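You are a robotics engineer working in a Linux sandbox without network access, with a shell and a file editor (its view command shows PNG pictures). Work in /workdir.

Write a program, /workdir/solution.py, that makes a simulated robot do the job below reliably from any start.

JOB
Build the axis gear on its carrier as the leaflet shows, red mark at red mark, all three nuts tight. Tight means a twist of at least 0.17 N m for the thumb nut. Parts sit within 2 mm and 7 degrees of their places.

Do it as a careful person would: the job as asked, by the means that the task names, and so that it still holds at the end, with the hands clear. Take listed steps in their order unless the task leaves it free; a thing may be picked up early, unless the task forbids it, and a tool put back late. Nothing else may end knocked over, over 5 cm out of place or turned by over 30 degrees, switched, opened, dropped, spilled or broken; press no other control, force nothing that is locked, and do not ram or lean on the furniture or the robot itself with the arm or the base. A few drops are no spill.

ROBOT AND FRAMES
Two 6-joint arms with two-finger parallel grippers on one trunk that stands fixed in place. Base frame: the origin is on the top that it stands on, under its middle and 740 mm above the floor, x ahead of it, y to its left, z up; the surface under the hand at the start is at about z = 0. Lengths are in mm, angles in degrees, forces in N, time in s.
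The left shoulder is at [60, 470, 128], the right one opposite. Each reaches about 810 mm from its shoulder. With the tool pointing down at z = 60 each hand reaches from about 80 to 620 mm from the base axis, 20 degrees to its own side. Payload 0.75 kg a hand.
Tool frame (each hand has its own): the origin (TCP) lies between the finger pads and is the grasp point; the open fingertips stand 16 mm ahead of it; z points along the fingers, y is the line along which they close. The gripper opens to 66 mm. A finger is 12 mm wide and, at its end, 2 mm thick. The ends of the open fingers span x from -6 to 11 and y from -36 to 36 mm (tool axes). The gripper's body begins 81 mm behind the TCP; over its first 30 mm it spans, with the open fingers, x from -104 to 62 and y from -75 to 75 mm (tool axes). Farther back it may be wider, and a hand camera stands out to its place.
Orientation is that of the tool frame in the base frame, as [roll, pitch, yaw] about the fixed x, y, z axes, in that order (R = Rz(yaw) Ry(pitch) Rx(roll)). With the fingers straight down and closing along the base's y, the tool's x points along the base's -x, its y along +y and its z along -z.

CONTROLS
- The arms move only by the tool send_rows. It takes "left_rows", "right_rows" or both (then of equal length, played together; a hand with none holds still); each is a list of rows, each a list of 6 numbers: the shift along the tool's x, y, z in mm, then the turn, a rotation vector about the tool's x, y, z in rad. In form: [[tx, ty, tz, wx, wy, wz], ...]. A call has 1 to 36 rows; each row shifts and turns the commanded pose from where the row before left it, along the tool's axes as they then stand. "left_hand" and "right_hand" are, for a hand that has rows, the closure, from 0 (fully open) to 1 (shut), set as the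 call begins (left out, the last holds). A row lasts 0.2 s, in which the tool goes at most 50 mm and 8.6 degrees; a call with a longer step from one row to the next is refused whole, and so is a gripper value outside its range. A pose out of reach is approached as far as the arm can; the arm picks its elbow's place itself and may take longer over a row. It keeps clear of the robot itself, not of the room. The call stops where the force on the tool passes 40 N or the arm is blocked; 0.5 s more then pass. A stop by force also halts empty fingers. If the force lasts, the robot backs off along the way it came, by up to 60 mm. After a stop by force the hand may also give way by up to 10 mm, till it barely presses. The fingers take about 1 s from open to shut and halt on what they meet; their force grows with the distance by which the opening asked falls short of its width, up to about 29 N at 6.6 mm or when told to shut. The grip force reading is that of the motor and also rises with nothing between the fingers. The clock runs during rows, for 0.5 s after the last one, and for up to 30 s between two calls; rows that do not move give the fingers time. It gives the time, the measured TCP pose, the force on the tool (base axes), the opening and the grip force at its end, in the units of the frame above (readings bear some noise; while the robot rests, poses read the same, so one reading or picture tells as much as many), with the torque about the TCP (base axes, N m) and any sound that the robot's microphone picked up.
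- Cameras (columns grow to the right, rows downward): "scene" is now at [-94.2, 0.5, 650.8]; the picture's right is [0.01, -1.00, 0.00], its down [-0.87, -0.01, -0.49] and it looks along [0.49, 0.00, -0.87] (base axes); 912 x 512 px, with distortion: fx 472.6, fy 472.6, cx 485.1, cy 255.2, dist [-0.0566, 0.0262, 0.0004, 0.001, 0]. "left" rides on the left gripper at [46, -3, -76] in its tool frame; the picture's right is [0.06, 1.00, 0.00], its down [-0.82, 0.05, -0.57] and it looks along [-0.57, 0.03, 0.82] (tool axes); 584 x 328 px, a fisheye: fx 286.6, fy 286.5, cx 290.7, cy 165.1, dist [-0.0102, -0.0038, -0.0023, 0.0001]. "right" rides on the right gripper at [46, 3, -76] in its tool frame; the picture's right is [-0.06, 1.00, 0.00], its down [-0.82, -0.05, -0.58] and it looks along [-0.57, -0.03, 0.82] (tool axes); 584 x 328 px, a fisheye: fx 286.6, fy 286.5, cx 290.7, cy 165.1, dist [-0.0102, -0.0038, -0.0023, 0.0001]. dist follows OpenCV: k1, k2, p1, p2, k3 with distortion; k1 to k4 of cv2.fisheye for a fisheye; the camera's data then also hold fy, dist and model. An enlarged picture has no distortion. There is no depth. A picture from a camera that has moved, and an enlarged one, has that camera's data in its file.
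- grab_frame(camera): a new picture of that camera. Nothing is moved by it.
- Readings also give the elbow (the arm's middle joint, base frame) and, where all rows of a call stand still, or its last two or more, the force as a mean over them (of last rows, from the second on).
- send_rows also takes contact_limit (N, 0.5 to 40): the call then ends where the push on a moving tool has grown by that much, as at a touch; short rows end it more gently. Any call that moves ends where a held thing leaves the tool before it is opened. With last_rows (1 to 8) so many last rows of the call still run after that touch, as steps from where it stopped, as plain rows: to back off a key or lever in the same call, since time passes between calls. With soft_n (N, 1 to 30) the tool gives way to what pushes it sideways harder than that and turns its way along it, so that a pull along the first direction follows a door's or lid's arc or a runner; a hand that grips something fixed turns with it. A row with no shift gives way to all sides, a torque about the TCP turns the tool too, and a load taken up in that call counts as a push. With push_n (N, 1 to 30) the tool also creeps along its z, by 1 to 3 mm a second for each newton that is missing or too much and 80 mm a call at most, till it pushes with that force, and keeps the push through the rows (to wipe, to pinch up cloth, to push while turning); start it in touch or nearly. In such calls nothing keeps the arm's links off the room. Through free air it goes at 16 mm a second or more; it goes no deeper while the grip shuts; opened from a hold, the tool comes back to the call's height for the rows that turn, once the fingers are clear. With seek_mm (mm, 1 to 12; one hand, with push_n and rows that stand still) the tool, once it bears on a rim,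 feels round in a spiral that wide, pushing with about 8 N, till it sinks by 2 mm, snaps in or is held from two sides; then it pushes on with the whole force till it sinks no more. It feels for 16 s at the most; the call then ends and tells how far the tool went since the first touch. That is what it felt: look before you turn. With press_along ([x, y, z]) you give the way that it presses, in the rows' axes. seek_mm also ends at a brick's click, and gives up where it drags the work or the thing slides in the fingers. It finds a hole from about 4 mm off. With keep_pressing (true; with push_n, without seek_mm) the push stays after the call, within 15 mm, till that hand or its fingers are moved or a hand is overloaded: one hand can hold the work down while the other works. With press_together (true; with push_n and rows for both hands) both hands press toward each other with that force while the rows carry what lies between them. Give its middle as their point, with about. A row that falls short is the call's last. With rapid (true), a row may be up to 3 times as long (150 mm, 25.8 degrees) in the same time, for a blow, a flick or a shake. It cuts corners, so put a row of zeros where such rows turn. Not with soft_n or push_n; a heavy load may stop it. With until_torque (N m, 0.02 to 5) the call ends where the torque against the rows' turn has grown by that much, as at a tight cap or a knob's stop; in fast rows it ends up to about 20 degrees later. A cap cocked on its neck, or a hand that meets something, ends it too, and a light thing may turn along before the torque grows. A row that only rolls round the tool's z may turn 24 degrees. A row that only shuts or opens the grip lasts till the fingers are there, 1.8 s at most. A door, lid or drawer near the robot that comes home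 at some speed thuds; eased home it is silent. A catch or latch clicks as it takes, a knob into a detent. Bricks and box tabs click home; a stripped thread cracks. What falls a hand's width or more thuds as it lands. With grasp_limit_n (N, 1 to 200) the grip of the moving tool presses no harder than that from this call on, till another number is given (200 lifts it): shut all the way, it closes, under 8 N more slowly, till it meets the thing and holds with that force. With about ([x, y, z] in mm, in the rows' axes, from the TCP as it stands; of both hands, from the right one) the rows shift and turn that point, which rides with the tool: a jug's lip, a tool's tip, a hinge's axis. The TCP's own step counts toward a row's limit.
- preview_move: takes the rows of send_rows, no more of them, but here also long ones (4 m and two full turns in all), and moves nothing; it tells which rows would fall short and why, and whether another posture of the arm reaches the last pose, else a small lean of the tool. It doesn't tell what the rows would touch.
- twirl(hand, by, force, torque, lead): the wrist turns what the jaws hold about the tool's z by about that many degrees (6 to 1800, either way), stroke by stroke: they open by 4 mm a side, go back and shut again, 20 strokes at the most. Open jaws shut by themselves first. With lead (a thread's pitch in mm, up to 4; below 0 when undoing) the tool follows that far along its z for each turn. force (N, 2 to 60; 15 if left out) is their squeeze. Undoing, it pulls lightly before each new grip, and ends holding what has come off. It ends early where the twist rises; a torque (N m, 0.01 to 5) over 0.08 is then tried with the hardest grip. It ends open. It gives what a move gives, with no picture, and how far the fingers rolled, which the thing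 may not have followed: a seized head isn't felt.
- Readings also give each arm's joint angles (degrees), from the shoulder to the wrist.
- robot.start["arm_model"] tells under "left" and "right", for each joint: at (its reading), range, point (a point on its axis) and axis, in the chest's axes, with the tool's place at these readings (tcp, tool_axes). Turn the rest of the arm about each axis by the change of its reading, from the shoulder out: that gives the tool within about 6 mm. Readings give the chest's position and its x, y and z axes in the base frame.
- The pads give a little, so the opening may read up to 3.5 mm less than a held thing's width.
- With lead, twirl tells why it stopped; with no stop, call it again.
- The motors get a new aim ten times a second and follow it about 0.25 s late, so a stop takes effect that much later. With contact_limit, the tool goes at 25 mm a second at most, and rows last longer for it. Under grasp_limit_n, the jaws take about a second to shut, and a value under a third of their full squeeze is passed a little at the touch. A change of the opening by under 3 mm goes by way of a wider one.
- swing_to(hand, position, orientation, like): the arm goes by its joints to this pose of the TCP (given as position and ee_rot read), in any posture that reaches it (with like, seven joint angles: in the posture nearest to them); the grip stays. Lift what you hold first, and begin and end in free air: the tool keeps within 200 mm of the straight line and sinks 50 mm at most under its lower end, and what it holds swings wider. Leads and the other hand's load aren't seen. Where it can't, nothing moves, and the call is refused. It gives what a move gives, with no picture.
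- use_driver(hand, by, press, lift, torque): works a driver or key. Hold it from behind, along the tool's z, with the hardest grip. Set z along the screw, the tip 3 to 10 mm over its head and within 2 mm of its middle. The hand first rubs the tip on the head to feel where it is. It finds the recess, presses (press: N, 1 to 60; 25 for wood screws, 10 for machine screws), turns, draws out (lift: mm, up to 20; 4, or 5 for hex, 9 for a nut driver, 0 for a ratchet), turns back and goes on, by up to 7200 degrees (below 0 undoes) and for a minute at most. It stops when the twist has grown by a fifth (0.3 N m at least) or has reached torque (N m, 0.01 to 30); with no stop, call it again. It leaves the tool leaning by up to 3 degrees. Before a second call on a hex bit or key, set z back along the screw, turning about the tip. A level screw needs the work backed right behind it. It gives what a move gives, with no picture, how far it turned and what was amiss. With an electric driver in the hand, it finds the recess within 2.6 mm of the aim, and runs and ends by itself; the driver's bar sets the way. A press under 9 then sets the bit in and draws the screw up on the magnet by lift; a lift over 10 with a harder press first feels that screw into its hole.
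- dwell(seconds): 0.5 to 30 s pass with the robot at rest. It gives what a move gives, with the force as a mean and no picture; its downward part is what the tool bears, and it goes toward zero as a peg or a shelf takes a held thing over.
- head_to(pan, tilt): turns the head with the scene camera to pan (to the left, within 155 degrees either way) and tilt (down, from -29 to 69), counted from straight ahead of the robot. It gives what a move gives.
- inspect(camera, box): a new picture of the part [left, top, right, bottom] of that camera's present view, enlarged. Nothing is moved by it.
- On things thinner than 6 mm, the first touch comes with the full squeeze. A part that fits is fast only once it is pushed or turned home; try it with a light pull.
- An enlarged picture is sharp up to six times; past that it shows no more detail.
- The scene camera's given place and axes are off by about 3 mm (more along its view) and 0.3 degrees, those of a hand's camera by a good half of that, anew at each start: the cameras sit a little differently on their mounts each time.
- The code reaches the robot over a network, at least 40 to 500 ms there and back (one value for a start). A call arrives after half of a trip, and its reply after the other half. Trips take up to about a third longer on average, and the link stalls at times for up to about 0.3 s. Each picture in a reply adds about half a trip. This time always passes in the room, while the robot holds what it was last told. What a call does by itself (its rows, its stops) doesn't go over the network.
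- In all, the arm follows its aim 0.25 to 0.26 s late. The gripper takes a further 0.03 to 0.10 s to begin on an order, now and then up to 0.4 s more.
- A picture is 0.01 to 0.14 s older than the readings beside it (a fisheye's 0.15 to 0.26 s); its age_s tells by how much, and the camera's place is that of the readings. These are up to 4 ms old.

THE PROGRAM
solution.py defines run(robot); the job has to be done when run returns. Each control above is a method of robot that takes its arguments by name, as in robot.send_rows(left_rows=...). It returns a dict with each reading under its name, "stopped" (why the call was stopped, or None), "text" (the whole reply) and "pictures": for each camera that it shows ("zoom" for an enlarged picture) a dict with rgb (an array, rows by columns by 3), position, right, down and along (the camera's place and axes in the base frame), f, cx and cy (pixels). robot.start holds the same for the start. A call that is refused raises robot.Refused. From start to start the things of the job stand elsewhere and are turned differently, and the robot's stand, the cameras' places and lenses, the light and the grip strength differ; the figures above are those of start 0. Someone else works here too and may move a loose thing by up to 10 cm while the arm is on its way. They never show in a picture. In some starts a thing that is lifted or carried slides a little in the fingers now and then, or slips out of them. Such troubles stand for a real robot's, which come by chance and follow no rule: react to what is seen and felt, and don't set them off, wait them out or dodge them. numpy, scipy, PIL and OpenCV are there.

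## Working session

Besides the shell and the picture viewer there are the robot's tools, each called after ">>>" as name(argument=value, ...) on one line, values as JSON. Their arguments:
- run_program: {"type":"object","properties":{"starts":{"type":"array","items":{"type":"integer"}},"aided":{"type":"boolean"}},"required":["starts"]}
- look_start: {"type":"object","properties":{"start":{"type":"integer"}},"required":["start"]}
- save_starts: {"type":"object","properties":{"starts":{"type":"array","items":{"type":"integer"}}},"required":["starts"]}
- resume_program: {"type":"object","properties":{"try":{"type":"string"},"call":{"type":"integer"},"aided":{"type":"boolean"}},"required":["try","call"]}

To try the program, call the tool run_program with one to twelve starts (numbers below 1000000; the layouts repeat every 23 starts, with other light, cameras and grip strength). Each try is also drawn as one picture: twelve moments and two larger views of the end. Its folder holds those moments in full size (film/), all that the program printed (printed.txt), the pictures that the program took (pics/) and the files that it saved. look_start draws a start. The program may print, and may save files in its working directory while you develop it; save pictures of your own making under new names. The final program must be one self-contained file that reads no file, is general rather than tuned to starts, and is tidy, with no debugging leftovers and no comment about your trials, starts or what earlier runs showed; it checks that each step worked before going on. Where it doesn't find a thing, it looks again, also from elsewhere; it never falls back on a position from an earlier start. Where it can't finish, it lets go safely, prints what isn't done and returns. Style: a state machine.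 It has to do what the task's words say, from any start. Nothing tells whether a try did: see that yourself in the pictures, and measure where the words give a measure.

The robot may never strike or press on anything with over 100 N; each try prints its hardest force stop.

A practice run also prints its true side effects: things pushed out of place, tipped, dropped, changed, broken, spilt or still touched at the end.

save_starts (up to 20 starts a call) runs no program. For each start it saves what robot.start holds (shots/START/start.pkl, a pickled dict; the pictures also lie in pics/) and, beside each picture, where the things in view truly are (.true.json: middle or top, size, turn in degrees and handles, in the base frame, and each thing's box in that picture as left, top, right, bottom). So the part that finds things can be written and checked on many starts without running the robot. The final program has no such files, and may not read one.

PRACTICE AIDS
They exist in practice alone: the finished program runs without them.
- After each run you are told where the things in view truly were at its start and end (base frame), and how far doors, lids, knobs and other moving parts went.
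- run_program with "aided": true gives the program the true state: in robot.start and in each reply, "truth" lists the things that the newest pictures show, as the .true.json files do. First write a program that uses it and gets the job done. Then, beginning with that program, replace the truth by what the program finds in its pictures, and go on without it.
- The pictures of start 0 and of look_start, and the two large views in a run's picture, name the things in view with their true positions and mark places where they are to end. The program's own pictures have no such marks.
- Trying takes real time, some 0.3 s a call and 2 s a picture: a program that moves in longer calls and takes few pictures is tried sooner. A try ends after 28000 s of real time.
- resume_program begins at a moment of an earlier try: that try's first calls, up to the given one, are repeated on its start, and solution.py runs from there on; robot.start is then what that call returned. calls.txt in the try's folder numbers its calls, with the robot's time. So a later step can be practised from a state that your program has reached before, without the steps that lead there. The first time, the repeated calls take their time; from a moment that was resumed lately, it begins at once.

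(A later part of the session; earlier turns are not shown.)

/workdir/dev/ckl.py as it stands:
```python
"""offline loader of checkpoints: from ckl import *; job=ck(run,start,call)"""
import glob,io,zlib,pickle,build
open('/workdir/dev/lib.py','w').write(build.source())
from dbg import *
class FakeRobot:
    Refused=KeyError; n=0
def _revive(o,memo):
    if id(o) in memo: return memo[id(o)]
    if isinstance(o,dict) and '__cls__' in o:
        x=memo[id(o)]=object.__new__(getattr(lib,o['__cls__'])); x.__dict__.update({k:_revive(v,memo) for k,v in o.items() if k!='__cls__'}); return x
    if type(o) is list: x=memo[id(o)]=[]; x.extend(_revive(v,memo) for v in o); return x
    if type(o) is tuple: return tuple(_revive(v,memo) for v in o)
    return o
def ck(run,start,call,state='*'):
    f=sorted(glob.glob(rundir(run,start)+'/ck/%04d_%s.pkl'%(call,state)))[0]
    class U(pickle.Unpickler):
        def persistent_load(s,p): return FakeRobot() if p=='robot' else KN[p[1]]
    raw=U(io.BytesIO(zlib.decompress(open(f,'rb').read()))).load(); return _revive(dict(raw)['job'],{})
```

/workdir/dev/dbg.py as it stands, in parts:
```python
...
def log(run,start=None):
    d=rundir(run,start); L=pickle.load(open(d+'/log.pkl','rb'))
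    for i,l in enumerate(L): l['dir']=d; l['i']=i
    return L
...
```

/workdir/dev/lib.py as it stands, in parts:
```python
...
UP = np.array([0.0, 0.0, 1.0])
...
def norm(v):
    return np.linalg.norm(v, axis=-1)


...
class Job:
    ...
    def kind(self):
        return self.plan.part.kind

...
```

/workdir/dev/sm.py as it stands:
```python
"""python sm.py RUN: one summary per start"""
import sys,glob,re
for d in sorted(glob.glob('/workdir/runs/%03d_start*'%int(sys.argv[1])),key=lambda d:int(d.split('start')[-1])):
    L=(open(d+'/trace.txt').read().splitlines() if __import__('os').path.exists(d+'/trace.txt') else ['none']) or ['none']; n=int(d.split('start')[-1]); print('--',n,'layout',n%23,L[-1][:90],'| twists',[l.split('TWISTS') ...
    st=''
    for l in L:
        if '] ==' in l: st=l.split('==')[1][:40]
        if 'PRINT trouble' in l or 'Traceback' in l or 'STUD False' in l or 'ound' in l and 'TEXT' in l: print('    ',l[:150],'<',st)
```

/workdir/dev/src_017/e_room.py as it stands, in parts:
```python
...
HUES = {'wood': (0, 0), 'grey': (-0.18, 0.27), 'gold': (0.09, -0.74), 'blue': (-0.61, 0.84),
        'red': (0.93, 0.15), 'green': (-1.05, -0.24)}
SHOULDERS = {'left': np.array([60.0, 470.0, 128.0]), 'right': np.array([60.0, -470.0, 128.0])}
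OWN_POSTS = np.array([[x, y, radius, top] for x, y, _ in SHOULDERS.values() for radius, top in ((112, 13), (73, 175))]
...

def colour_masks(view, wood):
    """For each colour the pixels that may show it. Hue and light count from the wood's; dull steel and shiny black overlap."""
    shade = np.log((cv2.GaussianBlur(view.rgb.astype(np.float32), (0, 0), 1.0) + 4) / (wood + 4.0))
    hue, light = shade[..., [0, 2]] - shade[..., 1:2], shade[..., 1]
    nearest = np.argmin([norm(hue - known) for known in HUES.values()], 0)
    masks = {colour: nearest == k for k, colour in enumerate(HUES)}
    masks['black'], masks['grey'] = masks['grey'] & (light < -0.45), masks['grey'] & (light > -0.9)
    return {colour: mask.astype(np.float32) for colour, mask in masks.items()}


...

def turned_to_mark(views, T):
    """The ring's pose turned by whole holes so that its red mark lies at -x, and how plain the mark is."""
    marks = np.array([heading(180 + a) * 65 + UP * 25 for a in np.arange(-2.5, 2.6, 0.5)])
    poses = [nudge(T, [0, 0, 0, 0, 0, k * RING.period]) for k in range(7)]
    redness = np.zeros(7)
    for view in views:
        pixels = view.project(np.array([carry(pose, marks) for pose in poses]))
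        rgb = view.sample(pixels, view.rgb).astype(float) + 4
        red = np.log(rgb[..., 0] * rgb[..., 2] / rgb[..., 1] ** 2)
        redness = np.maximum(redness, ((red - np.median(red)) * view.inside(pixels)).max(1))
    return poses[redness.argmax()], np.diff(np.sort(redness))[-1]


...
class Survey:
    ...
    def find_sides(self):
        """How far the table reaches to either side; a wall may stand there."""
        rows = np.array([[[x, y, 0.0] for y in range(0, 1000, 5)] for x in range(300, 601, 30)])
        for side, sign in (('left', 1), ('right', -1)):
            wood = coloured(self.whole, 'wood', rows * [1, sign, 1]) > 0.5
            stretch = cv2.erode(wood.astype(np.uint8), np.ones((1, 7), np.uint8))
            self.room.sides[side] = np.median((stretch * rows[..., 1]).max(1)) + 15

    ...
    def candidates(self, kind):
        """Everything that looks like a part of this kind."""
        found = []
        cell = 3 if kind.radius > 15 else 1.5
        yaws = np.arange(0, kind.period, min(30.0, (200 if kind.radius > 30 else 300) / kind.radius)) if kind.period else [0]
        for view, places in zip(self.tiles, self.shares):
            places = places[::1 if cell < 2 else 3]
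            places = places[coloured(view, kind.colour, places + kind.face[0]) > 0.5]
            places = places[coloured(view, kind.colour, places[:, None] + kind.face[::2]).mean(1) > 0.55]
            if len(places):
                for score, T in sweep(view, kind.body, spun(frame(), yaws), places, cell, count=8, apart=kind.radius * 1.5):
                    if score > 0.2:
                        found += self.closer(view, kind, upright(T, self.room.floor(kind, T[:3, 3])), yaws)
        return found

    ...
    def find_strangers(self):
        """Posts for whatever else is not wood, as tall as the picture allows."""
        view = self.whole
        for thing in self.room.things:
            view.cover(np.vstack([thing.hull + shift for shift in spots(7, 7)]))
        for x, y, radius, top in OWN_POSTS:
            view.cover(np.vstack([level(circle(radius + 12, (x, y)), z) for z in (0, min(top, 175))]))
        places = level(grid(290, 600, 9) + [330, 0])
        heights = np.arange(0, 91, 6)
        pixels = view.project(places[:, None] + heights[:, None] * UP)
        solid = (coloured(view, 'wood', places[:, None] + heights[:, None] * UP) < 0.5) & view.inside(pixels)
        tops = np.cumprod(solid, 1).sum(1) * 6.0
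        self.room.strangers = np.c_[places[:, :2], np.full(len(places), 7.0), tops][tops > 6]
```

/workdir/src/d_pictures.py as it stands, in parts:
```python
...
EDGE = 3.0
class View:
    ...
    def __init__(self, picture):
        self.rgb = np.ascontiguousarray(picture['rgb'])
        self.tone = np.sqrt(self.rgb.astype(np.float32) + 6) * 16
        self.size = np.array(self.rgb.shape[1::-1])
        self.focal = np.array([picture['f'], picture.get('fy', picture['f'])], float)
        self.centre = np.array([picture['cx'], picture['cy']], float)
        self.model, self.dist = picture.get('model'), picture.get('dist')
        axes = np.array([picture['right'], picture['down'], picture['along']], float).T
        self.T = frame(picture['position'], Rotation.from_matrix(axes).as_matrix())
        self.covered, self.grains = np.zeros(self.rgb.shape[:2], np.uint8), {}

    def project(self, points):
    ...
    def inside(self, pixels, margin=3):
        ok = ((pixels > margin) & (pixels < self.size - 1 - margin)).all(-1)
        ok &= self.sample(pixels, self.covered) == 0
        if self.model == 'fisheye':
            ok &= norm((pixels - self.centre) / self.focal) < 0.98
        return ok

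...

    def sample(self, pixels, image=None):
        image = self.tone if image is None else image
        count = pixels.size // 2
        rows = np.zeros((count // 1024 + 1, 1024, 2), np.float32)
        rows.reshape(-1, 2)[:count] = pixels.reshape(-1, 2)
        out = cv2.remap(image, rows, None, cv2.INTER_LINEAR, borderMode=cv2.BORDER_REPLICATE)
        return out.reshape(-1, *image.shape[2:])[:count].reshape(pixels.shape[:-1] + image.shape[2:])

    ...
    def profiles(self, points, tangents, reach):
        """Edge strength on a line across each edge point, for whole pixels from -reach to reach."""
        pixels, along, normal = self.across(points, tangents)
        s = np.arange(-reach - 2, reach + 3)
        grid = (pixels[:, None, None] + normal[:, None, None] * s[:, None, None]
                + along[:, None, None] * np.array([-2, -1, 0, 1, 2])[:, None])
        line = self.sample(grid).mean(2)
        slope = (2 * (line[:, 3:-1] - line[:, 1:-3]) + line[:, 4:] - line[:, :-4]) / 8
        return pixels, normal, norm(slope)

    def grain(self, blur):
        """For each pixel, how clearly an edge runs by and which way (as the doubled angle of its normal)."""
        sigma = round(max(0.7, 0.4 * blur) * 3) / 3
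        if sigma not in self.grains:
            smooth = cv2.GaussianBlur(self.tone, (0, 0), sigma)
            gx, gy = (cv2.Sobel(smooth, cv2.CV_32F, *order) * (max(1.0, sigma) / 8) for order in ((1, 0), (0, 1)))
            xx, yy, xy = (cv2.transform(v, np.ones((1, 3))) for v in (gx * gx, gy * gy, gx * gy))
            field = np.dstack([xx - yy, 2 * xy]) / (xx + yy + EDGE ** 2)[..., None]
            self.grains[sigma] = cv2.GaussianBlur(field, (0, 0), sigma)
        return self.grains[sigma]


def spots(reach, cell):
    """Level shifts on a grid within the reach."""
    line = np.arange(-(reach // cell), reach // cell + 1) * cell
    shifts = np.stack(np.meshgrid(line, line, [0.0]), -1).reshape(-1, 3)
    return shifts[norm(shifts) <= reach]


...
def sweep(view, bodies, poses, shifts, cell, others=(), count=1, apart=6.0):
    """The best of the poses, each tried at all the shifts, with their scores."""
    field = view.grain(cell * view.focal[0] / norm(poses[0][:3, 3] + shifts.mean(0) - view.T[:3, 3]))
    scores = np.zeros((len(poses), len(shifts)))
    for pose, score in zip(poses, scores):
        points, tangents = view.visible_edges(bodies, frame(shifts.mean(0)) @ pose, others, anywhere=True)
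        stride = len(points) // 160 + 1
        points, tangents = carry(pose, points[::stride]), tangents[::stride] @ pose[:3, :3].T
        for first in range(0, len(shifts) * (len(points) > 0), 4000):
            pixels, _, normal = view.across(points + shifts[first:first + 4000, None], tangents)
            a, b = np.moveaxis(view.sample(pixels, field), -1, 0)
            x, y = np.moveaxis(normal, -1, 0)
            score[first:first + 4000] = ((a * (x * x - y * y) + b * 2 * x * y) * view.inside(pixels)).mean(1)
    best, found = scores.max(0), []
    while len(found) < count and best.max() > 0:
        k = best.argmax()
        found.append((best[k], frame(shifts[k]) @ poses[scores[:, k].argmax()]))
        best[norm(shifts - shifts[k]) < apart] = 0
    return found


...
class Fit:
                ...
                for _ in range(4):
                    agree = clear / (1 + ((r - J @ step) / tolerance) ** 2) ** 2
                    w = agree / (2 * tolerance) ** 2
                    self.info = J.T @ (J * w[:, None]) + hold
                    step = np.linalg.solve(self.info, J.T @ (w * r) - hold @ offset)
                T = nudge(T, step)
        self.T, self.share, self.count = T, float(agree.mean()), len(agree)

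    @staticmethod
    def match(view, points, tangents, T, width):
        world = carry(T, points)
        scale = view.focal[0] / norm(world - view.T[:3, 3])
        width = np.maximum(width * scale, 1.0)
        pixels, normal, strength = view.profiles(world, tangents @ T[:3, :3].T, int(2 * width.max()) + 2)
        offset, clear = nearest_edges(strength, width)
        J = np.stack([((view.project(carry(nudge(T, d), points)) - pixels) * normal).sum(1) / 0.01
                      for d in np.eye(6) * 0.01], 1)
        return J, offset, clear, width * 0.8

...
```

```bash
cd /workdir
python - <<'E'
def sub(f,a,b,n=1):
    s=open(f).read(); assert s.count(a)==n,(f,a,s.count(a)); open(f,'w').write(s.replace(a,b))
D='src/d_pictures.py'; E='src/e_room.py'
sub(D,"""        self.tone = np.sqrt(self.rgb.astype(np.float32) + 6) * 16
""","")
sub(D,"""        self.covered, self.grains = np.zeros(self.rgb.shape[:2], np.uint8), {}
""","""        self.covered = np.zeros(self.rgb.shape[:2], np.uint8)

    @functools.lru_cache(5)
    def tone(self):
        return np.sqrt(self.rgb.astype(np.float32) + 6) * 16
""")
sub(D,"""    def sample(self, pixels, image=None):
        image = self.tone if image is None else image
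""","""    @staticmethod
    def sample(pixels, image, blend=cv2.INTER_LINEAR):
""")
sub(D,"cv2.remap(image, rows, None, cv2.INTER_LINEAR,","cv2.remap(image, rows, None, blend,")
sub(D,"line = self.sample(grid).mean(2)","line = self.sample(grid, self.tone()).mean(2)")
s=open(D).read(); a=s.index('    def grain('); b=s.index('\n\ndef spots')
s=s[:a]+'''    @functools.lru_cache(6)
    def grain(self, sigma):
        """For each pixel, how clearly an edge runs by and which way (as the doubled angle of its normal)."""
        smooth = cv2.GaussianBlur(self.tone(), (0, 0), sigma)
        gx, gy = (cv2.Sobel(smooth, cv2.CV_32F, *order) * (max(1.0, sigma) / 8) for order in ((1, 0), (0, 1)))
        xx, yy, xy = (cv2.transform(a * b, np.ones((1, 3))) for a, b in ((gx, gx), (gy, gy), (gx, gy)))
        return cv2.GaussianBlur(np.dstack([xx - yy, 2 * xy]) / (xx + yy + EDGE ** 2)[..., None], (0, 0), sigma)
'''+s[b:]
s=s.replace("""    field = view.grain(cell * view.focal[0] / norm(poses[0][:3, 3] + shifts.mean(0) - view.T[:3, 3]))
    scores = np.zeros((len(poses), len(shifts)))
""","""    blur = cell * view.focal[0] / norm(poses[0][:3, 3] + shifts.mean(0) - view.T[:3, 3])
    field = view.grain(round(max(2.0, 1.2 * blur)) / 3)
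    scores = np.zeros((len(poses), len(shifts)))
""").replace('4000','250')
open(D,'w').write(s)
s=open(E).read(); a=s.index('def colour_masks'); b=s.index('def turned_to_mark')
s=s[:a]+'''def colours_of(view, wood):
    """For each pixel, a bit for each colour that it may show, judged against the wood. Dull steel and shiny black overlap."""
    shade = np.log((cv2.GaussianBlur(view.rgb.astype(np.float32), (0, 0), 1.0) + 4) / np.float32(wood + 4))
    hue, light = shade[..., [0, 2]] - shade[..., 1:2], shade[..., 1]
    nearest = np.argmin([norm(hue - np.float32(known)) for known in HUES.values()], 0)
    masks = {colour: nearest == k for k, colour in enumerate(HUES)}
    masks['black'], masks['grey'] = masks['grey'] & (light < -0.45), masks['grey'] & (light > -0.9)
    return sum(mask * np.uint8(COLOUR_BITS[colour]) for colour, mask in masks.items())


def coloured(view, colour, points):
    """Whether each point shows that colour."""
    pixels = view.project(points)
    return (view.sample(pixels, view.colours, cv2.INTER_NEAREST) & COLOUR_BITS[colour] > 0) & view.inside(pixels)


'''+s[b:]
s=s.replace("SHOULDERS = {'left'","COLOUR_BITS = {colour: 1 << k for k, colour in enumerate([*HUES, 'black'])}\nSHOULDERS = {'left'")
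s=s.replace("colour_masks(view","colours_of(view").replace("rows * [1, sign, 1]) > 0.5","rows * [1, sign, 1])").replace("places + kind.face[0]) > 0.5]","places + kind.face[0])]")
s=s.replace("solid = (coloured(view, 'wood', places[:, None] + heights[:, None] * UP) < 0.5) & view.inside(pixels)","solid = ~coloured(view, 'wood', places[:, None] + heights[:, None] * UP) & view.inside(pixels)")
open(E,'w').write(s)
E
cd dev; python t31.py; python -m cProfile -s cumtime t31.py | head -60 | cut -c1-150 | tail -45
```

```text
import peak 112 MB now 107 cpu 0.5
views peak 134 MB now 134 cpu 0.6
init peak 275 MB now 208 cpu 5.4
parts peak 275 MB now 242 cpu 24.5
strangers peak 275 MB now 242 cpu 24.5
19 756
blue disc 224.3 384.1 s0.95 | red disc 503.0 389.5 s0.91 | cover 127.7 -76.2 s0.87 | black cam 378.8 248.3 s0.85 | sleeve 212.8 -386.0 s0.84 | gold cam 398.7 -164.1 s0.83 | sleeve 435.0 -39.6 s0.82 | sleeve 430.9 -101.1 s0.82 | thumb nut 428.5 -296.3 s0.78 | thumb nut 357.7 -367.1 s0.77 | pin 144.4 -303.7 s0.77 | pin 422.2 -207.8 s0.75 | pin 186.5 -304.8 s0.74 | pin 443.9 85.5 s0.72 | pin 338.3 135.3 s0.71 | pin 301.7 -357.3 s0.71 | ring 201.7 177.4 s0.71 | pin 177.4 53.8 s0.70 | thumb nut 276.1 -298.8 s0.63
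del peak 275 MB now 242 cpu 24.5
choose peak 275 MB now 242 cpu 24.8
choose peak 275 MB now 242 cpu 25.0
choose peak 275 MB now 242 cpu 25.1
   ncalls  tottime  percall  cumtime  percall filename:lineno(function)
    514/1    0.003    0.000   25.499   25.499 {built-in method builtins.exec}
        1    0.001    0.001   25.499   25.499 t31.py:1(<module>)
      459    1.964    0.004   21.108    0.046 lib.py:502(sweep)
        1    0.000    0.000   20.052   20.052 lib.py:799(find_parts)
       13    0.034    0.003   20.043    1.542 lib.py:771(candidates)
     8227    1.282    0.000   11.409    0.001 lib.py:465(across)
    28818    5.463    0.000    8.090    0.000 lib.py:406(project)
      187    0.005    0.000    8.077    0.043 lib.py:786(closer)
    76628    4.788    0.000    4.788    0.000 {method 'reduce' of 'numpy.ufunc' objects}
        1    0.000    0.000    4.314    4.314 lib.py:714(__init__)
    11749    0.765    0.000    3.235    0.000 lib.py:428(inside)
    71028    2.558    0.000    2.570    0.000 lib.py:35(carry)
     8453    0.545    0.000    2.563    0.000 lib.py:53(unit)
    14987    0.020    0.000    2.351    0.000 lib.py:49(norm)
    14987    0.307    0.000    2.329    0.000 _linalg.py:2623(norm)
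       72    0.050    0.001    2.186    0.030 lib.py:539(__init__)
    13601    0.010    0.000    1.901    0.000 {method 'all' of 'numpy.ndarray' objects}
        1    0.000    0.000    1.894    1.894 lib.py:727(find_base)
    14521    0.006    0.000    1.893    0.000 _methods.py:66(_all)
     3454    0.110    0.000    1.882    0.001 lib.py:449(visible_edges)
      218    0.319    0.001    1.807    0.008 lib.py:481(grain)
     1704    0.003    0.000    1.790    0.001 lib.py:549(<genexpr>)
     1257    0.051    0.000    1.788    0.001 lib.py:559(match)
        1    0.000    0.000    1.725    1.725 lib.py:740(find_fixtures)
    20484    0.161    0.000    1.686    0.000 lib.py:441(sample)
    20484    1.452    0.000    1.452    0.000 {remap}
     1257    0.353    0.000    1.314    0.001 lib.py:471(profiles)
       71    0.002    0.000    0.984    0.014 __init__.py:1(<module>)
4381/4043    0.002    0.000    0.752    0.000 {built-in method builtins.max}
      252    0.001    0.000    0.750    0.003 lib.py:793(<genexpr>)
     3454    0.455    0.000    0.733    0.000 lib.py:164(hides)
      449    0.694    0.002    0.694    0.002 {GaussianBlur}
    11938    0.010    0.000    0.636    0.000 {method 'mean' of 'numpy.ndarray' objects}
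    11949    0.064    0.000    0.626    0.000 _methods.py:117(_mean)
     3454    0.107    0.000    0.585    0.000 lib.py:154(edges)
        3    0.000    0.000    0.564    0.188 lib.py:1588(choose)
        3    0.000    0.000    0.564    0.188 lib.py:1269(plan_carry)
11337/10850    0.002    0.000    0.552    0.000 {built-in method builtins.min}
      783    0.001    0.000    0.552    0.001 lib.py:1205(best_pose)
     1716    0.002    0.000    0.550    0.000 lib.py:1207(<genexpr>)
      933    0.004    0.000    0.549    0.001 lib.py:1177(awkwardness)
     2337    0.006    0.000    0.505    0.000 lib.py:194(hides)
        1    0.071    0.071    0.496    0.496 lib.py:760(share_out)
    633/2    0.002    0.000    0.452    0.226 <frozen importlib._bootstrap>:1349(_find_and_load)
```

```bash
cd /workdir/runs; grep -v " fit " 019_start108/trace.txt | awk '/== approach ring/{f=1} /== check blue/{f=0} f' | cut -c1-190 | head -150
```

```text
[50 82] == approach ring left lean 0 cost 1.7  ring [135.66 253.09   0.  ]
[53 88]   look 23
[53 88]     best ring share 0.50 n 504 [ 1.17 -0.93 -0.3   0.08  0.07 -0.26] rivals 
[53 88] == grasp ring
[54 93]   miss [ 0.47 -0.8  -0.26] dq [-0.06  0.14 -0.1   0.1  -0.12 -0.1 ] F [ 0.5 -1.1  1.9]
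[55 94]   grip 0 -> 5.1 29.5
[55 94] == bring ring
[58 103]   look 24
[58 103]     best ring share 0.47 n 404 [ 7.45 -1.29 -2.44  1.01 -1.26  1.08] rivals 0.11@8 0.35@4
[58 103] == insert ring
[59 107]   miss [-1.36  1.25 -6.8 ] dq [ 0.09  0.45  0.56 -0.11 -0.57  0.01] F [ 0.7 -1.  -1.5]
[60 111]   miss [-0.61  1.38 -0.64] dq [ 0.01 -0.05  0.17 -0.1   0.16  0.1 ] F [ 0.7 -1.5 -1.3]
[61 114]   miss [1.49 0.28 1.84] dq [-0.09 -0.07 -0.27 -0.17  0.23 -0.14] F [ 1.2  0.3 -1.8]
[63 116]   look 25
[63 116]     best ring share 0.49 n 391 [ 1.94 -1.2   0.29 -0.38 -0.78 -0.48] rivals 0.48@1
[64 122]   miss [0.64 0.45 0.29] dq [-0.14  0.05 -0.13  0.11  0.22  0.02] F [ 1.4  0.4 -0.6]
[65 124]   miss [1.06 0.87 1.84] dq [-0.09 -0.15 -0.16 -0.16  0.35  0.07] F [ 0.8 -0.9 -0.8]
[65 124] == release ring
[66 126]   grip 12 -> 12.7 0.1
[67 128] == check ring
[69 130]   look 26
[69 130]     best ring share 0.47 n 487 [ 0.7   0.71  1.18  0.7  -0.14  5.94] rivals 0.25@6
[69 130]   SEAT ring [ 0.7   0.71  1.18  0.7  -0.14  5.94]
[72 136]   look 27
[72 136]     best ring share 0.51 n 329 [ 1.42  1.69  1.63  0.54 -0.03  5.82] rivals 0.41@2
[72 136]   SEAT ring [ 1.42  1.69  1.63  0.54 -0.03  5.82]
[72 136] PRINT trouble: the ring sits badly
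[72 136] == choose ring
[72 136] == approach ring left lean 0 cost 1.7  ring [303.1   22.32  18.63]
[75 143]   look 28
[75 143]     best ring share 0.56 n 433 [-0.75 -1.53 -1.19 -0.    0.02 -0.88] rivals 
[75 143] == grasp ring
[76 147]   miss [ 0.48 -0.39  1.18] dq [ 0.04 -0.11 -0.05 -0.19 -0.03  0.21] F [0.3 0.3 3.2]
[77 148]   grip 0 -> 5.7 29.0
[77 148] == bring ring
[80 155]   look 29
[80 155]     best ring share 0.56 n 423 [ 1.82 -4.77  0.76 -2.    1.54 -3.44] rivals 0.21@5 0.53@1
[80 155] == insert ring
[81 159]   miss [-1.71  0.24 -4.74] dq [ 0.01  0.37  0.2   0.37 -0.24  0.02] F [ 1.3 -0.7 -0.5]
[82 162]   miss [ 0.69  1.79 -2.17] dq [-0.16  0.25 -0.01  0.03  0.26 -0.16] F [ 0.4 -1.1 -1.7]
[83 166]   miss [ 0.41 -0.43 -0.99] dq [ 0.02  0.17 -0.08 -0.1  -0.12  0.13] F [ 0.   0.8 -1. ]
[85 168]   look 30
[85 168]     best ring share 0.54 n 410 [-0.16  0.05 -0.06 -0.41 -0.15 -0.18] rivals 
[86 173]   miss [-0.4  -0.86  0.37] dq [ 0.07  0.1  -0.25  0.01  0.17 -0.08] F [ 0.3 -0.8 -1.3]
[87 175]   miss [-0.68 -0.55  2.08] dq [ 0.09 -0.09 -0.25  0.02  0.38 -0.13] F [ 0.6 -1.2  5.6]
[87 175] == release ring
[88 177]   grip 12 -> 11.4 0.1
[89 179] == check ring
[91 181]   look 31
[91 181]     best ring share 0.56 n 487 [-0.28 -0.38  0.8   0.5   0.31  0.67] rivals 0.26@5
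[91 181]   SEAT ring [-0.28 -0.38  0.8   0.5   0.31  0.67]
[91 181] == choose gold cam
[91 181] == approach gold cam left lean 0 cost 2.1  gold cam [257.4  238.42   0.  ]
[94 188]   look 32
[94 188]     best gold cam share 0.62 n 197 [-0.19 -0.8   0.36 -0.01  0.    0.47] rivals 
[94 188] == grasp gold cam
[95 192]   miss [-1.26  0.87  0.37] dq [ 0.   -0.26  0.27  0.14  0.03 -0.15] F [1. 0. 1.]
[96 193]   grip 0 -> 25.0 29.1
[96 193] == bring gold cam
[97 196]   TEXT send_rows stopped in row 9 (left hand): the held thing left the tool; the commanded pose is now the measured one | left joints allow a turn about the tool's z of: [100.0, -25
[97 196] PRINT trouble: the left arm was stopped: stopped in row 9 (left hand): the held thing left the tool; the commanded pose is now the measured one
[97 196] == recover gold cam
[98 199]   grip 37 -> 37.0 0.2
[98 199] == survey gold cam
[115 206]   FOUND blue disc 295 420 0 s0.95 | red disc 432 366 0 s0.93 | cover 337 166 0 s0.86 | black cam 157 26 0 s0.85 | sleeve 179 -213 0 s0.82 | gold cam 257 240 0 s0.82 | thumb nut 232
[115 206] == calibrate gold cam
[115 206] == choose gold cam
[115 206] == approach gold cam left lean -10 cost 2.7  gold cam [256.96 240.34   0.  ]
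[118 247]   look 46
[118 247]     best gold cam share 0.01 n 196 [ 0.06  0.12 -0.03 -0.   -0.   -0.02] rivals 0.03@8 0.02@8 0.03@9
[118 247] PRINT trouble: the gold cam is not where it was
[118 247] == recover gold cam
[119 250]   grip 37 -> 37.0 0.0
[119 250] == survey gold cam
[134 254]   FOUND blue disc 295 420 0 s0.95 | red disc 432 366 0 s0.93 | cover 337 166 0 s0.86 | black cam 157 26 0 s0.85 | sleeve 179 -213 0 s0.83 | gold cam 237 194 0 s0.82 | thumb nut 232
[134 254] == calibrate gold cam
[134 254] == choose gold cam
[134 254] == approach gold cam left lean -10 cost 4.4  gold cam [237.27 194.     0.  ]
[137 293]   look 60
[137 293]     best gold cam share 0.70 n 198 [-1.22  0.14  0.52 -0.02  0.02 -5.16] rivals 
[137 293] == grasp gold cam
[138 297]   miss [0.81 0.45 0.21] dq [-0.13 -0.03 -0.01 -0.06  0.01 -0.16] F [ 0.6 -0.5  1.9]
[139 298]   grip 0 -> 25.2 29.5
[139 298] == bring gold cam
[142 304]   look 61
[142 304]     best gold cam share 0.63 n 168 [ 0.26  0.96 -0.59  0.77  0.16  1.87] rivals 0.43@2 0.52@2
[142 304] == insert gold cam
[143 308]   miss [ 0.35 -0.91 -2.11] dq [-0.03  0.43 -0.33  0.13  0.04  0.09] F [ 0.5 -1.5  1.5]
[144 312]   miss [-0.5   0.32  0.11] dq [ 0.1  -0.13  0.19 -0.16 -0.06 -0.04] F [0.5 0.8 1.3]
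[146 314]   look 62
[146 314]     best gold cam share 0.63 n 166 [ 0.15  0.19  0.02 -0.    0.06  0.41] rivals 
[147 318]   miss [-0.07 -0.09 -1.74] dq [ 0.07  0.41 -0.38 -0.15  0.32  0.11] F [ 2.  -0.6  1.4]
[148 320]   miss [0.01 0.1  0.34] dq [ 0.05 -0.13  0.15 -0.13 -0.13  0.01] F [ 0.8 -0.7  2.1]
[148 320] == release gold cam
[149 322]   grip 32.6 -> 32.8 0.2
[150 324] == check gold cam
[152 326]   look 63
[152 326]     best gold cam share 0.60 n 159 [-0.52  0.03  1.39  0.07  0.84  8.8 ] rivals 0.45@2
[152 326]   SEAT gold cam [-0.52  0.03  1.39  0.07  0.84  8.8 ]
[152 326] == choose blue disc
[152 326] == approach blue disc left lean 0 cost 5.8  blue disc [294.92 420.28   0.  ]
[155 332]   look 64
[155 332]     best blue disc share 0.62 n 289 [-2.95  1.84 -1.65 -0.12  0.14  0.09] rivals 
[155 332] == grasp blue disc
[156 336]   miss [-0.13  0.65  0.8 ] dq [-0.11 -0.18  0.   -0.06  0.17  0.08] F [0.7 1.7 2.5]
[157 338]   grip 0 -> 30.7 28.8
[157 338] == bring blue disc
[158 341]   TEXT send_rows stopped in row 11 (left hand): the held thing left the tool; the commanded pose is now the measured one | left joints allow a turn about the tool's z of: [180.0, -
[158 341] PRINT trouble: the left arm was stopped: stopped in row 11 (left hand): the held thing left the tool; the commanded pose is now the measured one
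[158 341] == recover blue disc
[159 343]   grip 42 -> 41.6 0.0
[159 343] == survey blue disc
[176 350]   FOUND blue disc 312 420 0 s0.95 | red disc 432 366 0 s0.93 | cover 337 166 0 s0.86 | black cam 157 26 0 s0.85 | sleeve 179 -213 0 s0.82 | thumb nut 232 -395 0 s0.81 | sleeve 479 
[176 350] == calibrate blue disc
[176 350] == choose blue disc
[176 350] == approach blue disc left lean 0 cost 6.0  blue disc [311.92 419.78   0.  ]
[179 387]   look 78
[179 387]     best blue disc share 0.62 n 359 [-3.12  1.64 -1.68 -0.08  0.28  0.03] rivals 
[179 387] == grasp blue disc
[180 391]   miss [ 0.23 -1.07 -0.  ] dq [ 0.28  0.14 -0.16 -0.07  0.12  0.33] F [0.8 1.1 2.7]
[181 392]   grip 0 -> 31.3 29.2
[181 392] == bring blue disc
[184 400]   look 79
[184 400]     best blue disc share 0.62 n 298 [-0.52 -0.73 -0.07  0.22 -1.02 -0.32] rivals 
[184 400] == insert blue disc
[185 404]   miss [-0.27 -0.25 -0.36] dq [ 0.09 -0.04  0.14 -0.11 -0.19  0.09] F [1.  0.  2.1]
[187 406]   look 80
[187 406]     best blue disc share 0.60 n 264 [ 0.08  0.27 -0.13 -0.18 -0.46 -0.03] rivals 
[188 412]   miss [-0.12  0.16 -1.37] dq [ 0.01 -0.02  0.31 -0.02 -0.36 -0.01] F [ 0.9 -0.7  2.1]
[189 414]   miss [ 0.06 -0.01  1.34] dq [ 0.04 -0.11 -0.08 -0.11  0.14  0.04] F [ 1.2 -1.2  6.1]
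[189 414] == release blue disc
[190 415]   grip 38 -> 38.6 0.0
```

```bash
cd /workdir/runs; grep -n -B22 -A22 -E "TEXT.*force" 019_start109/trace.txt | grep -v " fit " | cut -c1-220 | head -70; echo; awk '/^\[58[0-9] /{f=1} f' 019_start108/trace.txt | grep -v -E " fit |miss" | cut -c1-140 | head -70
```

```text
789-[521 1149]     back pos [287.21  -3.49 104.  ] d [ 0.22  1.39 -8.96] q6 -154.2/-155.0 w 31.9 Fz 0.6 Tz -0.06
790-[521 1149]   miss [ 0.25  1.35 -9.  ] dq [ 0.08  1.05 -0.1  -0.09 -0.38  0.81] F [4.5 9.9 0.6]
791-[522 1152]     back pos [286.54  -4.35 113.06] d [-0.46  0.53  0.09] q6 -155.0/-155.0 w 31.9 Fz 0.1 Tz -0.05
792-[522 1152]   miss [-0.46  0.53  0.09] dq [ 0.08  0.16 -0.29 -0.03  0.24  0.01] F [4.1 9.8 0.1]
793-[523 1158]     turn pos [288.7   -5.95 111.56] d [-1.25  0.54 -0.33] q6 153.7/155.0 w 20.7 Fz 1.7 Tz 0.1
794-[524 1162]     back pos [287.4   -5.87 110.85] d [ 0.41 -0.99 -1.04] q6 -155.2/-155.0 w 31.8 Fz 0.6 Tz -0.07
795-[524 1162]   miss [ 0.41 -0.99 -1.05] dq [-0.16 -0.07  0.32  0.18 -0.17 -0.18] F [6.5 9.7 0.6]
796-[525 1167]     turn pos [288.9   -6.35 109.87] d [-1.05  0.14 -0.94] q6 153.6/155.0 w 20.3 Fz -1.3 Tz 0.09
797-[526 1172]     back pos [286.03  -4.16 110.56] d [-0.95  0.72 -0.26] q6 -155.2/-155.0 w 32.2 Fz 1.2 Tz -0.05
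798-[526 1172]   miss [-0.96  0.74 -0.26] dq [ 0.1   0.13 -0.18  0.08  0.13 -0.19] F [4.3 9.5 1.2]
799-[527 1176]     turn pos [288.69  -5.84 109.63] d [-1.24  0.65 -0.1 ] q6 153.7/155.0 w 20.8 Fz 1.6 Tz 0.05
800-[528 1180]     back pos [286.73  -4.36 109.45] d [-0.24  0.52 -0.28] q6 -154.9/-155.0 w 32.4 Fz 1.4 Tz -0.04
801-[528 1180]   miss [-0.24  0.52 -0.28] dq [ 0.09  0.13 -0.18 -0.1   0.09  0.11] F [ 4.5 10.4  1.4]
802-[529 1186]     turn pos [288.99  -5.65 108.74] d [-0.94  0.84  0.08] q6 153.5/155.0 w 20.4 Fz 1.1 Tz 0.07
803-[530 1190]     back pos [287.73  -4.86 109.76] d [0.76 0.02 1.1 ] q6 -155.0/-155.0 w 32.1 Fz 1.9 Tz -0.01
804-[530 1190]   miss [0.76 0.02 1.11] dq [ 0.    0.06 -0.31 -0.21  0.26  0.03] F [5.5 9.8 1.9]
805-[531 1195]     turn pos [288.87  -5.17 108.9 ] d [-1.05  1.32  1.32] q6 153.5/155.0 w 20.7 Fz 2.3 Tz 0.06
806-[532 1199]     back pos [287.61  -5.37 108.85] d [ 0.65 -0.49  1.26] q6 -155.1/-155.0 w 31.7 Fz 1.2 Tz -0.04
807-[532 1199]   miss [ 0.65 -0.49  1.27] dq [-0.08 -0.15  0.02 -0.01  0.04 -0.08] F [4.8 8.3 1.2]
808-[533 1204]     turn pos [288.7   -6.15 108.26] d [-1.22  0.34  1.75] q6 153.7/155.0 w 20.8 Fz 1.8 Tz 0.06
809-[534 1209]     back pos [287.91  -5.58 106.57] d [ 0.96 -0.7  -0.09] q6 -154.9/-155.0 w 31.7 Fz 1.4 Tz -0.03
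810-[534 1209]   miss [ 0.97 -0.71 -0.1 ] dq [-0.09  0.09 -0.13 -0.11  0.2   0.13] F [ 4.6 10.5  1.4]
811:[535 1214]   TEXT send_rows stopped in row 17 (right hand): the force on the tool passed its limit at 40 N (the readings are from after the stop); the commanded pose is now the measured one | right joints allow a tur
812-[535 1214]     turn pos [288.68  12.56 107.79] d [-1.22 19.06  2.21] q6 153.6/155.0 w 0.1 Fz 0.3 Tz -0.06
813-[535 1214] == tighten thumb nut
814-[536 1216]     back pos [288.05  11.42 121.46] d [-0.63 -1.14 -2.33] q6 153.6/153.6 w 32.0 Fz -2.8 Tz -0.01
815-[538 1222]     back pos [290.46  -2.58 101.33] d [ 3.51  2.3  -5.33] q6 -155.1/-155.0 w 32.0 Fz -0.1 Tz -0.07
816-[538 1222]   miss [ 3.51  2.29 -5.33] dq [-0.27  1.   -0.71  0.09 -0.31 -0.08] F [ 6.4 10.3 -0.1]
817-[539 1225]     back pos [287.98  -3.81 103.22] d [ 1.03  1.08 -3.44] q6 -155.4/-155.0 w 32.0 Fz -1.9 Tz -0.08
818-[539 1225]   miss [ 1.02  1.09 -3.43] dq [-0.05  0.31  0.13 -0.01 -0.6  -0.36] F [ 2.   3.7 -1.9]
819-[540 1227]     turn pos [285.41  -3.59 103.74] d [-0.96  0.17 -2.86] q6 -138.4/-137.0 w 20.7 Fz 0.0 Tz 0.32
820-[541 1229]     turn pos [282.84  -2.7  103.76] d [-3.32 -0.19 -2.78] q6 -120.3/-119.0 w 20.7 Fz 0.2 Tz 0.31
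821-[542 1230]     turn pos [281.35  -0.37 104.62] d [-4.99  0.87 -1.86] q6 -102.0/-101.0 w 20.8 Fz 0.0 Tz 0.11
822-[542 1230] TWISTS [0.23]
823-[542 1230] == release thumb nut
824-[543 1232]   grip 28.8 -> 28.6 0.0
825-[544 1234] == check thumb nut
826-[546 1235]   look 133
828-[546 1235]     best thumb nut share 0.61 n 164 [-0.47  0.95 -0.29 -0.01 -0.41 -0.  ] rivals 0.32@5
829-[546 1235]   SEAT thumb nut [-0.47  0.95 -0.29 -0.01 -0.41 -0.  ]
830-[546 1235] == choose 
831-[546 1235] == finish 
832-[547 1239] PRINT calls 547 real 2263 s left 0

[580 1374]     back pos [284.62  -4.29 105.69] d [ 0.18  0.87 -7.53] q6 -154.7/-155.0 w 31.7 Fz 0.3 Tz -0.09
[581 1377]     back pos [283.98  -4.67 111.74] d [-0.46  0.49 -1.48] q6 -154.9/-155.0 w 31.7 Fz 0.2 Tz -0.02
[582 1382]     turn pos [287.41  -7.59 111.05] d [-0.   -0.83 -1.09] q6 153.7/155.0 w 20.4 Fz -0.3 Tz 0.06
[583 1387]     back pos [284.27  -4.89 112.32] d [-0.17  0.28  0.18] q6 -154.7/-155.0 w 31.4 Fz 1.0 Tz -0.07
[584 1391]     turn pos [287.31  -6.62 111.56] d [-0.1   0.13  0.5 ] q6 153.6/155.0 w 20.8 Fz 0.0 Tz 0.07
[585 1396]     back pos [284.29  -4.88 110.74] d [-0.15  0.3  -0.33] q6 -154.8/-155.0 w 32.6 Fz 1.0 Tz -0.05
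[586 1401]     turn pos [287.33  -7.19 109.26] d [-0.08 -0.43 -0.73] q6 153.7/155.0 w 20.8 Fz -0.2 Tz 0.05
[587 1405]     back pos [284.17  -6.76 109.39] d [-0.26 -1.58 -0.6 ] q6 -154.9/-155.0 w 31.7 Fz 0.0 Tz -0.05
[588 1410]     turn pos [287.41  -8.87 109.03] d [ 0.   -2.11  0.12] q6 153.6/155.0 w 20.2 Fz 1.4 Tz 0.12
[589 1414]     back pos [284.49  -6.04 109.12] d [ 0.06 -0.86  0.21] q6 -154.9/-155.0 w 31.8 Fz 1.0 Tz -0.06
[590 1421]     turn pos [287.43  -8.16 108.07] d [ 0.02 -1.39  0.23] q6 153.6/155.0 w 20.5 Fz 0.6 Tz 0.05
[591 1426]     back pos [284.71  -4.95 110.35] d [0.28 0.23 2.52] q6 -155.1/-155.0 w 31.7 Fz 1.2 Tz -0.04
[592 1432]     turn pos [287.44  -6.41 109.28] d [0.04 0.36 2.52] q6 153.9/155.0 w 20.5 Fz 1.8 Tz 0.07
[593 1436]     back pos [284.42  -5.3  106.67] d [-0.   -0.12 -0.53] q6 -154.9/-155.0 w 31.7 Fz 0.0 Tz -0.06
[594 1441]     turn pos [287.25  -7.77 105.12] d [-0.15 -1.   -1.01] q6 153.3/155.0 w 20.7 Fz -0.1 Tz 0.25
[594 1441] == tighten thumb nut
[595 1446]     back pos [283.93  -5.2  106.61] d [-0.5  -0.02 -0.59] q6 -155.4/-155.0 w 31.8 Fz 1.3 Tz -0.04
[596 1448]     turn pos [281.47  -5.82 106.29] d [-2.36 -1.75 -0.85] q6 -138.5/-137.0 w 20.5 Fz -7.6 Tz 0.29
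[597 1450]     turn pos [278.56  -4.07 106.76] d [-5.06 -1.26 -0.32] q6 -120.3/-119.0 w 20.6 Fz -0.1 Tz 0.31
[598 1452]     turn pos [267.36   0.46 107.32] d [-16.43   2.01   0.3 ] q6 -101.9/-101.0 w 0.0 Fz -1.4 Tz 0.06
[598 1452] PRINT trouble: the thumb nut is not between the fingers
[598 1452] == recover thumb nut
[598 1452] TWISTS []
[598 1452] == release thumb nut
[599 1453]   grip 28.8 -> 29.0 0.0
[600 1455] == check thumb nut
[602 1457]   look 153
[602 1457]     best thumb nut share 0.66 n 160 [-0.66  0.62 -0.82  0.25 -0.24 -0.  ] rivals 0.34@5
[602 1457]   SEAT thumb nut [-0.66  0.62 -0.82  0.25 -0.24 -0.  ]
[602 1457] PRINT trouble: the thumb nut sits badly
[602 1457] == choose thumb nut
[602 1457] == approach thumb nut left lean 0 cost 2.0  thumb nut [286.84  -3.9   70.48]
[606 1466]   look 154
[606 1466]     best thumb nut share 0.55 n 167 [ 1.25 -1.85  1.28  0.01 -0.01  0.  ] rivals 0.53@1
[606 1466] == grasp thumb nut
[608 1472]   grip 0 -> 20.7 28.9
[608 1472] == screw thumb nut
[609 1473]   TEXT send_rows stopped in row 3 (left hand): the torque grew by the amount asked; the commanded pose is now the measured one | 
[609 1473]     turn pos [285.93  -7.41 102.71] d [-0.06 -6.23 -2.11] q6 -45.1/-155.0 w 20.4 Fz -2.5 Tz -0.28
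[609 1473] == tighten thumb nut
[610 1476]     back pos [285.95  -6.02 117.37] d [ 0.02  1.39 -1.33] q6 -44.4/-45.1 w 32.4 Fz -2.7 Tz -0.01
[612 1480]     back pos [288.46  -1.73  98.15] d [-1.08 -2.7  -9.48] q6 154.6/155.0 w 32.4 Fz 1.1 Tz -0.06
[613 1484]     back pos [290.78   0.23 107.24] d [ 1.24 -0.73 -0.39] q6 154.6/155.0 w 32.4 Fz -0.2 Tz -0.04
[614 1486]     turn pos [288.48   0.84 107.38] d [-2.3   0.07 -0.19] q6 138.5/137.0 w 20.5 Fz 1.7 Tz 0.21
[615 1488]     turn pos [291.35   2.56 107.53] d [-0.58  2.36  0.02] q6 120.6/119.0 w 20.5 Fz -3.3 Tz 0.22
[616 1489]     turn pos [295.11   2.55 107.63] d [2.27 3.24 0.19] q6 102.5/101.0 w 20.5 Fz -4.6 Tz 0.25
[616 1489] == tighten thumb nut
[617 1492]     back pos [291.38   2.42 108.54] d [1.85 1.45 0.92] q6 155.0/155.0 w 32.3 Fz 0.5 Tz -0.05
[618 1495]     turn pos [288.71   2.33 107.65] d [-2.08  1.55  0.09] q6 138.6/137.0 w 20.5 Fz -1.3 Tz 0.27
[619 1496]     turn pos [291.35   2.65 107.82] d [-0.58  2.44  0.31] q6 120.3/119.0 w 20.5 Fz -0.2 Tz 0.24
[620 1498]     turn pos [295.32   3.04 107.85] d [2.48 3.72 0.41] q6 102.6/101.0 w 19.8 Fz -4.9 Tz 0.23
[620 1498] == tighten thumb nut
[621 1501]     back pos [289.47   2.44 107.13] d [-0.06  1.48 -0.5 ] q6 155.4/155.0 w 32.0 Fz -0.1 Tz -0.08
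[622 1504]     turn pos [289.1    3.23 107.25] d [-1.69  2.45 -0.31] q6 138.4/137.0 w 20.8 Fz -3.1 Tz 0.29
[623 1505]     turn pos [292.06   3.94 107.46] d [ 0.13  3.74 -0.05] q6 120.5/119.0 w 20.8 Fz -1.9 Tz 0.25
[624 1507]     turn pos [296.22   3.54 107.88] d [3.38 4.23 0.44] q6 102.3/101.0 w 19.8 Fz -2.5 Tz 0.22
[624 1507] TWISTS [0.17 0.19 0.21]
[624 1507] == release thumb nut
[625 1509]   grip 28.8 -> 28.6 0.1
[626 1511] == check thumb nut
[628 1512]   look 155
[628 1512]     best thumb nut share 0.62 n 163 [-0.18 -0.9  -0.31 -0.15  0.08 -0.  ] rivals 
[628 1512]   SEAT thumb nut [-0.18 -0.9  -0.31 -0.15  0.08 -0.  ]
[628 1512] == choose 
[628 1512] == finish 
[629 1516] PRINT calls 629 real 2536 s left 0
```

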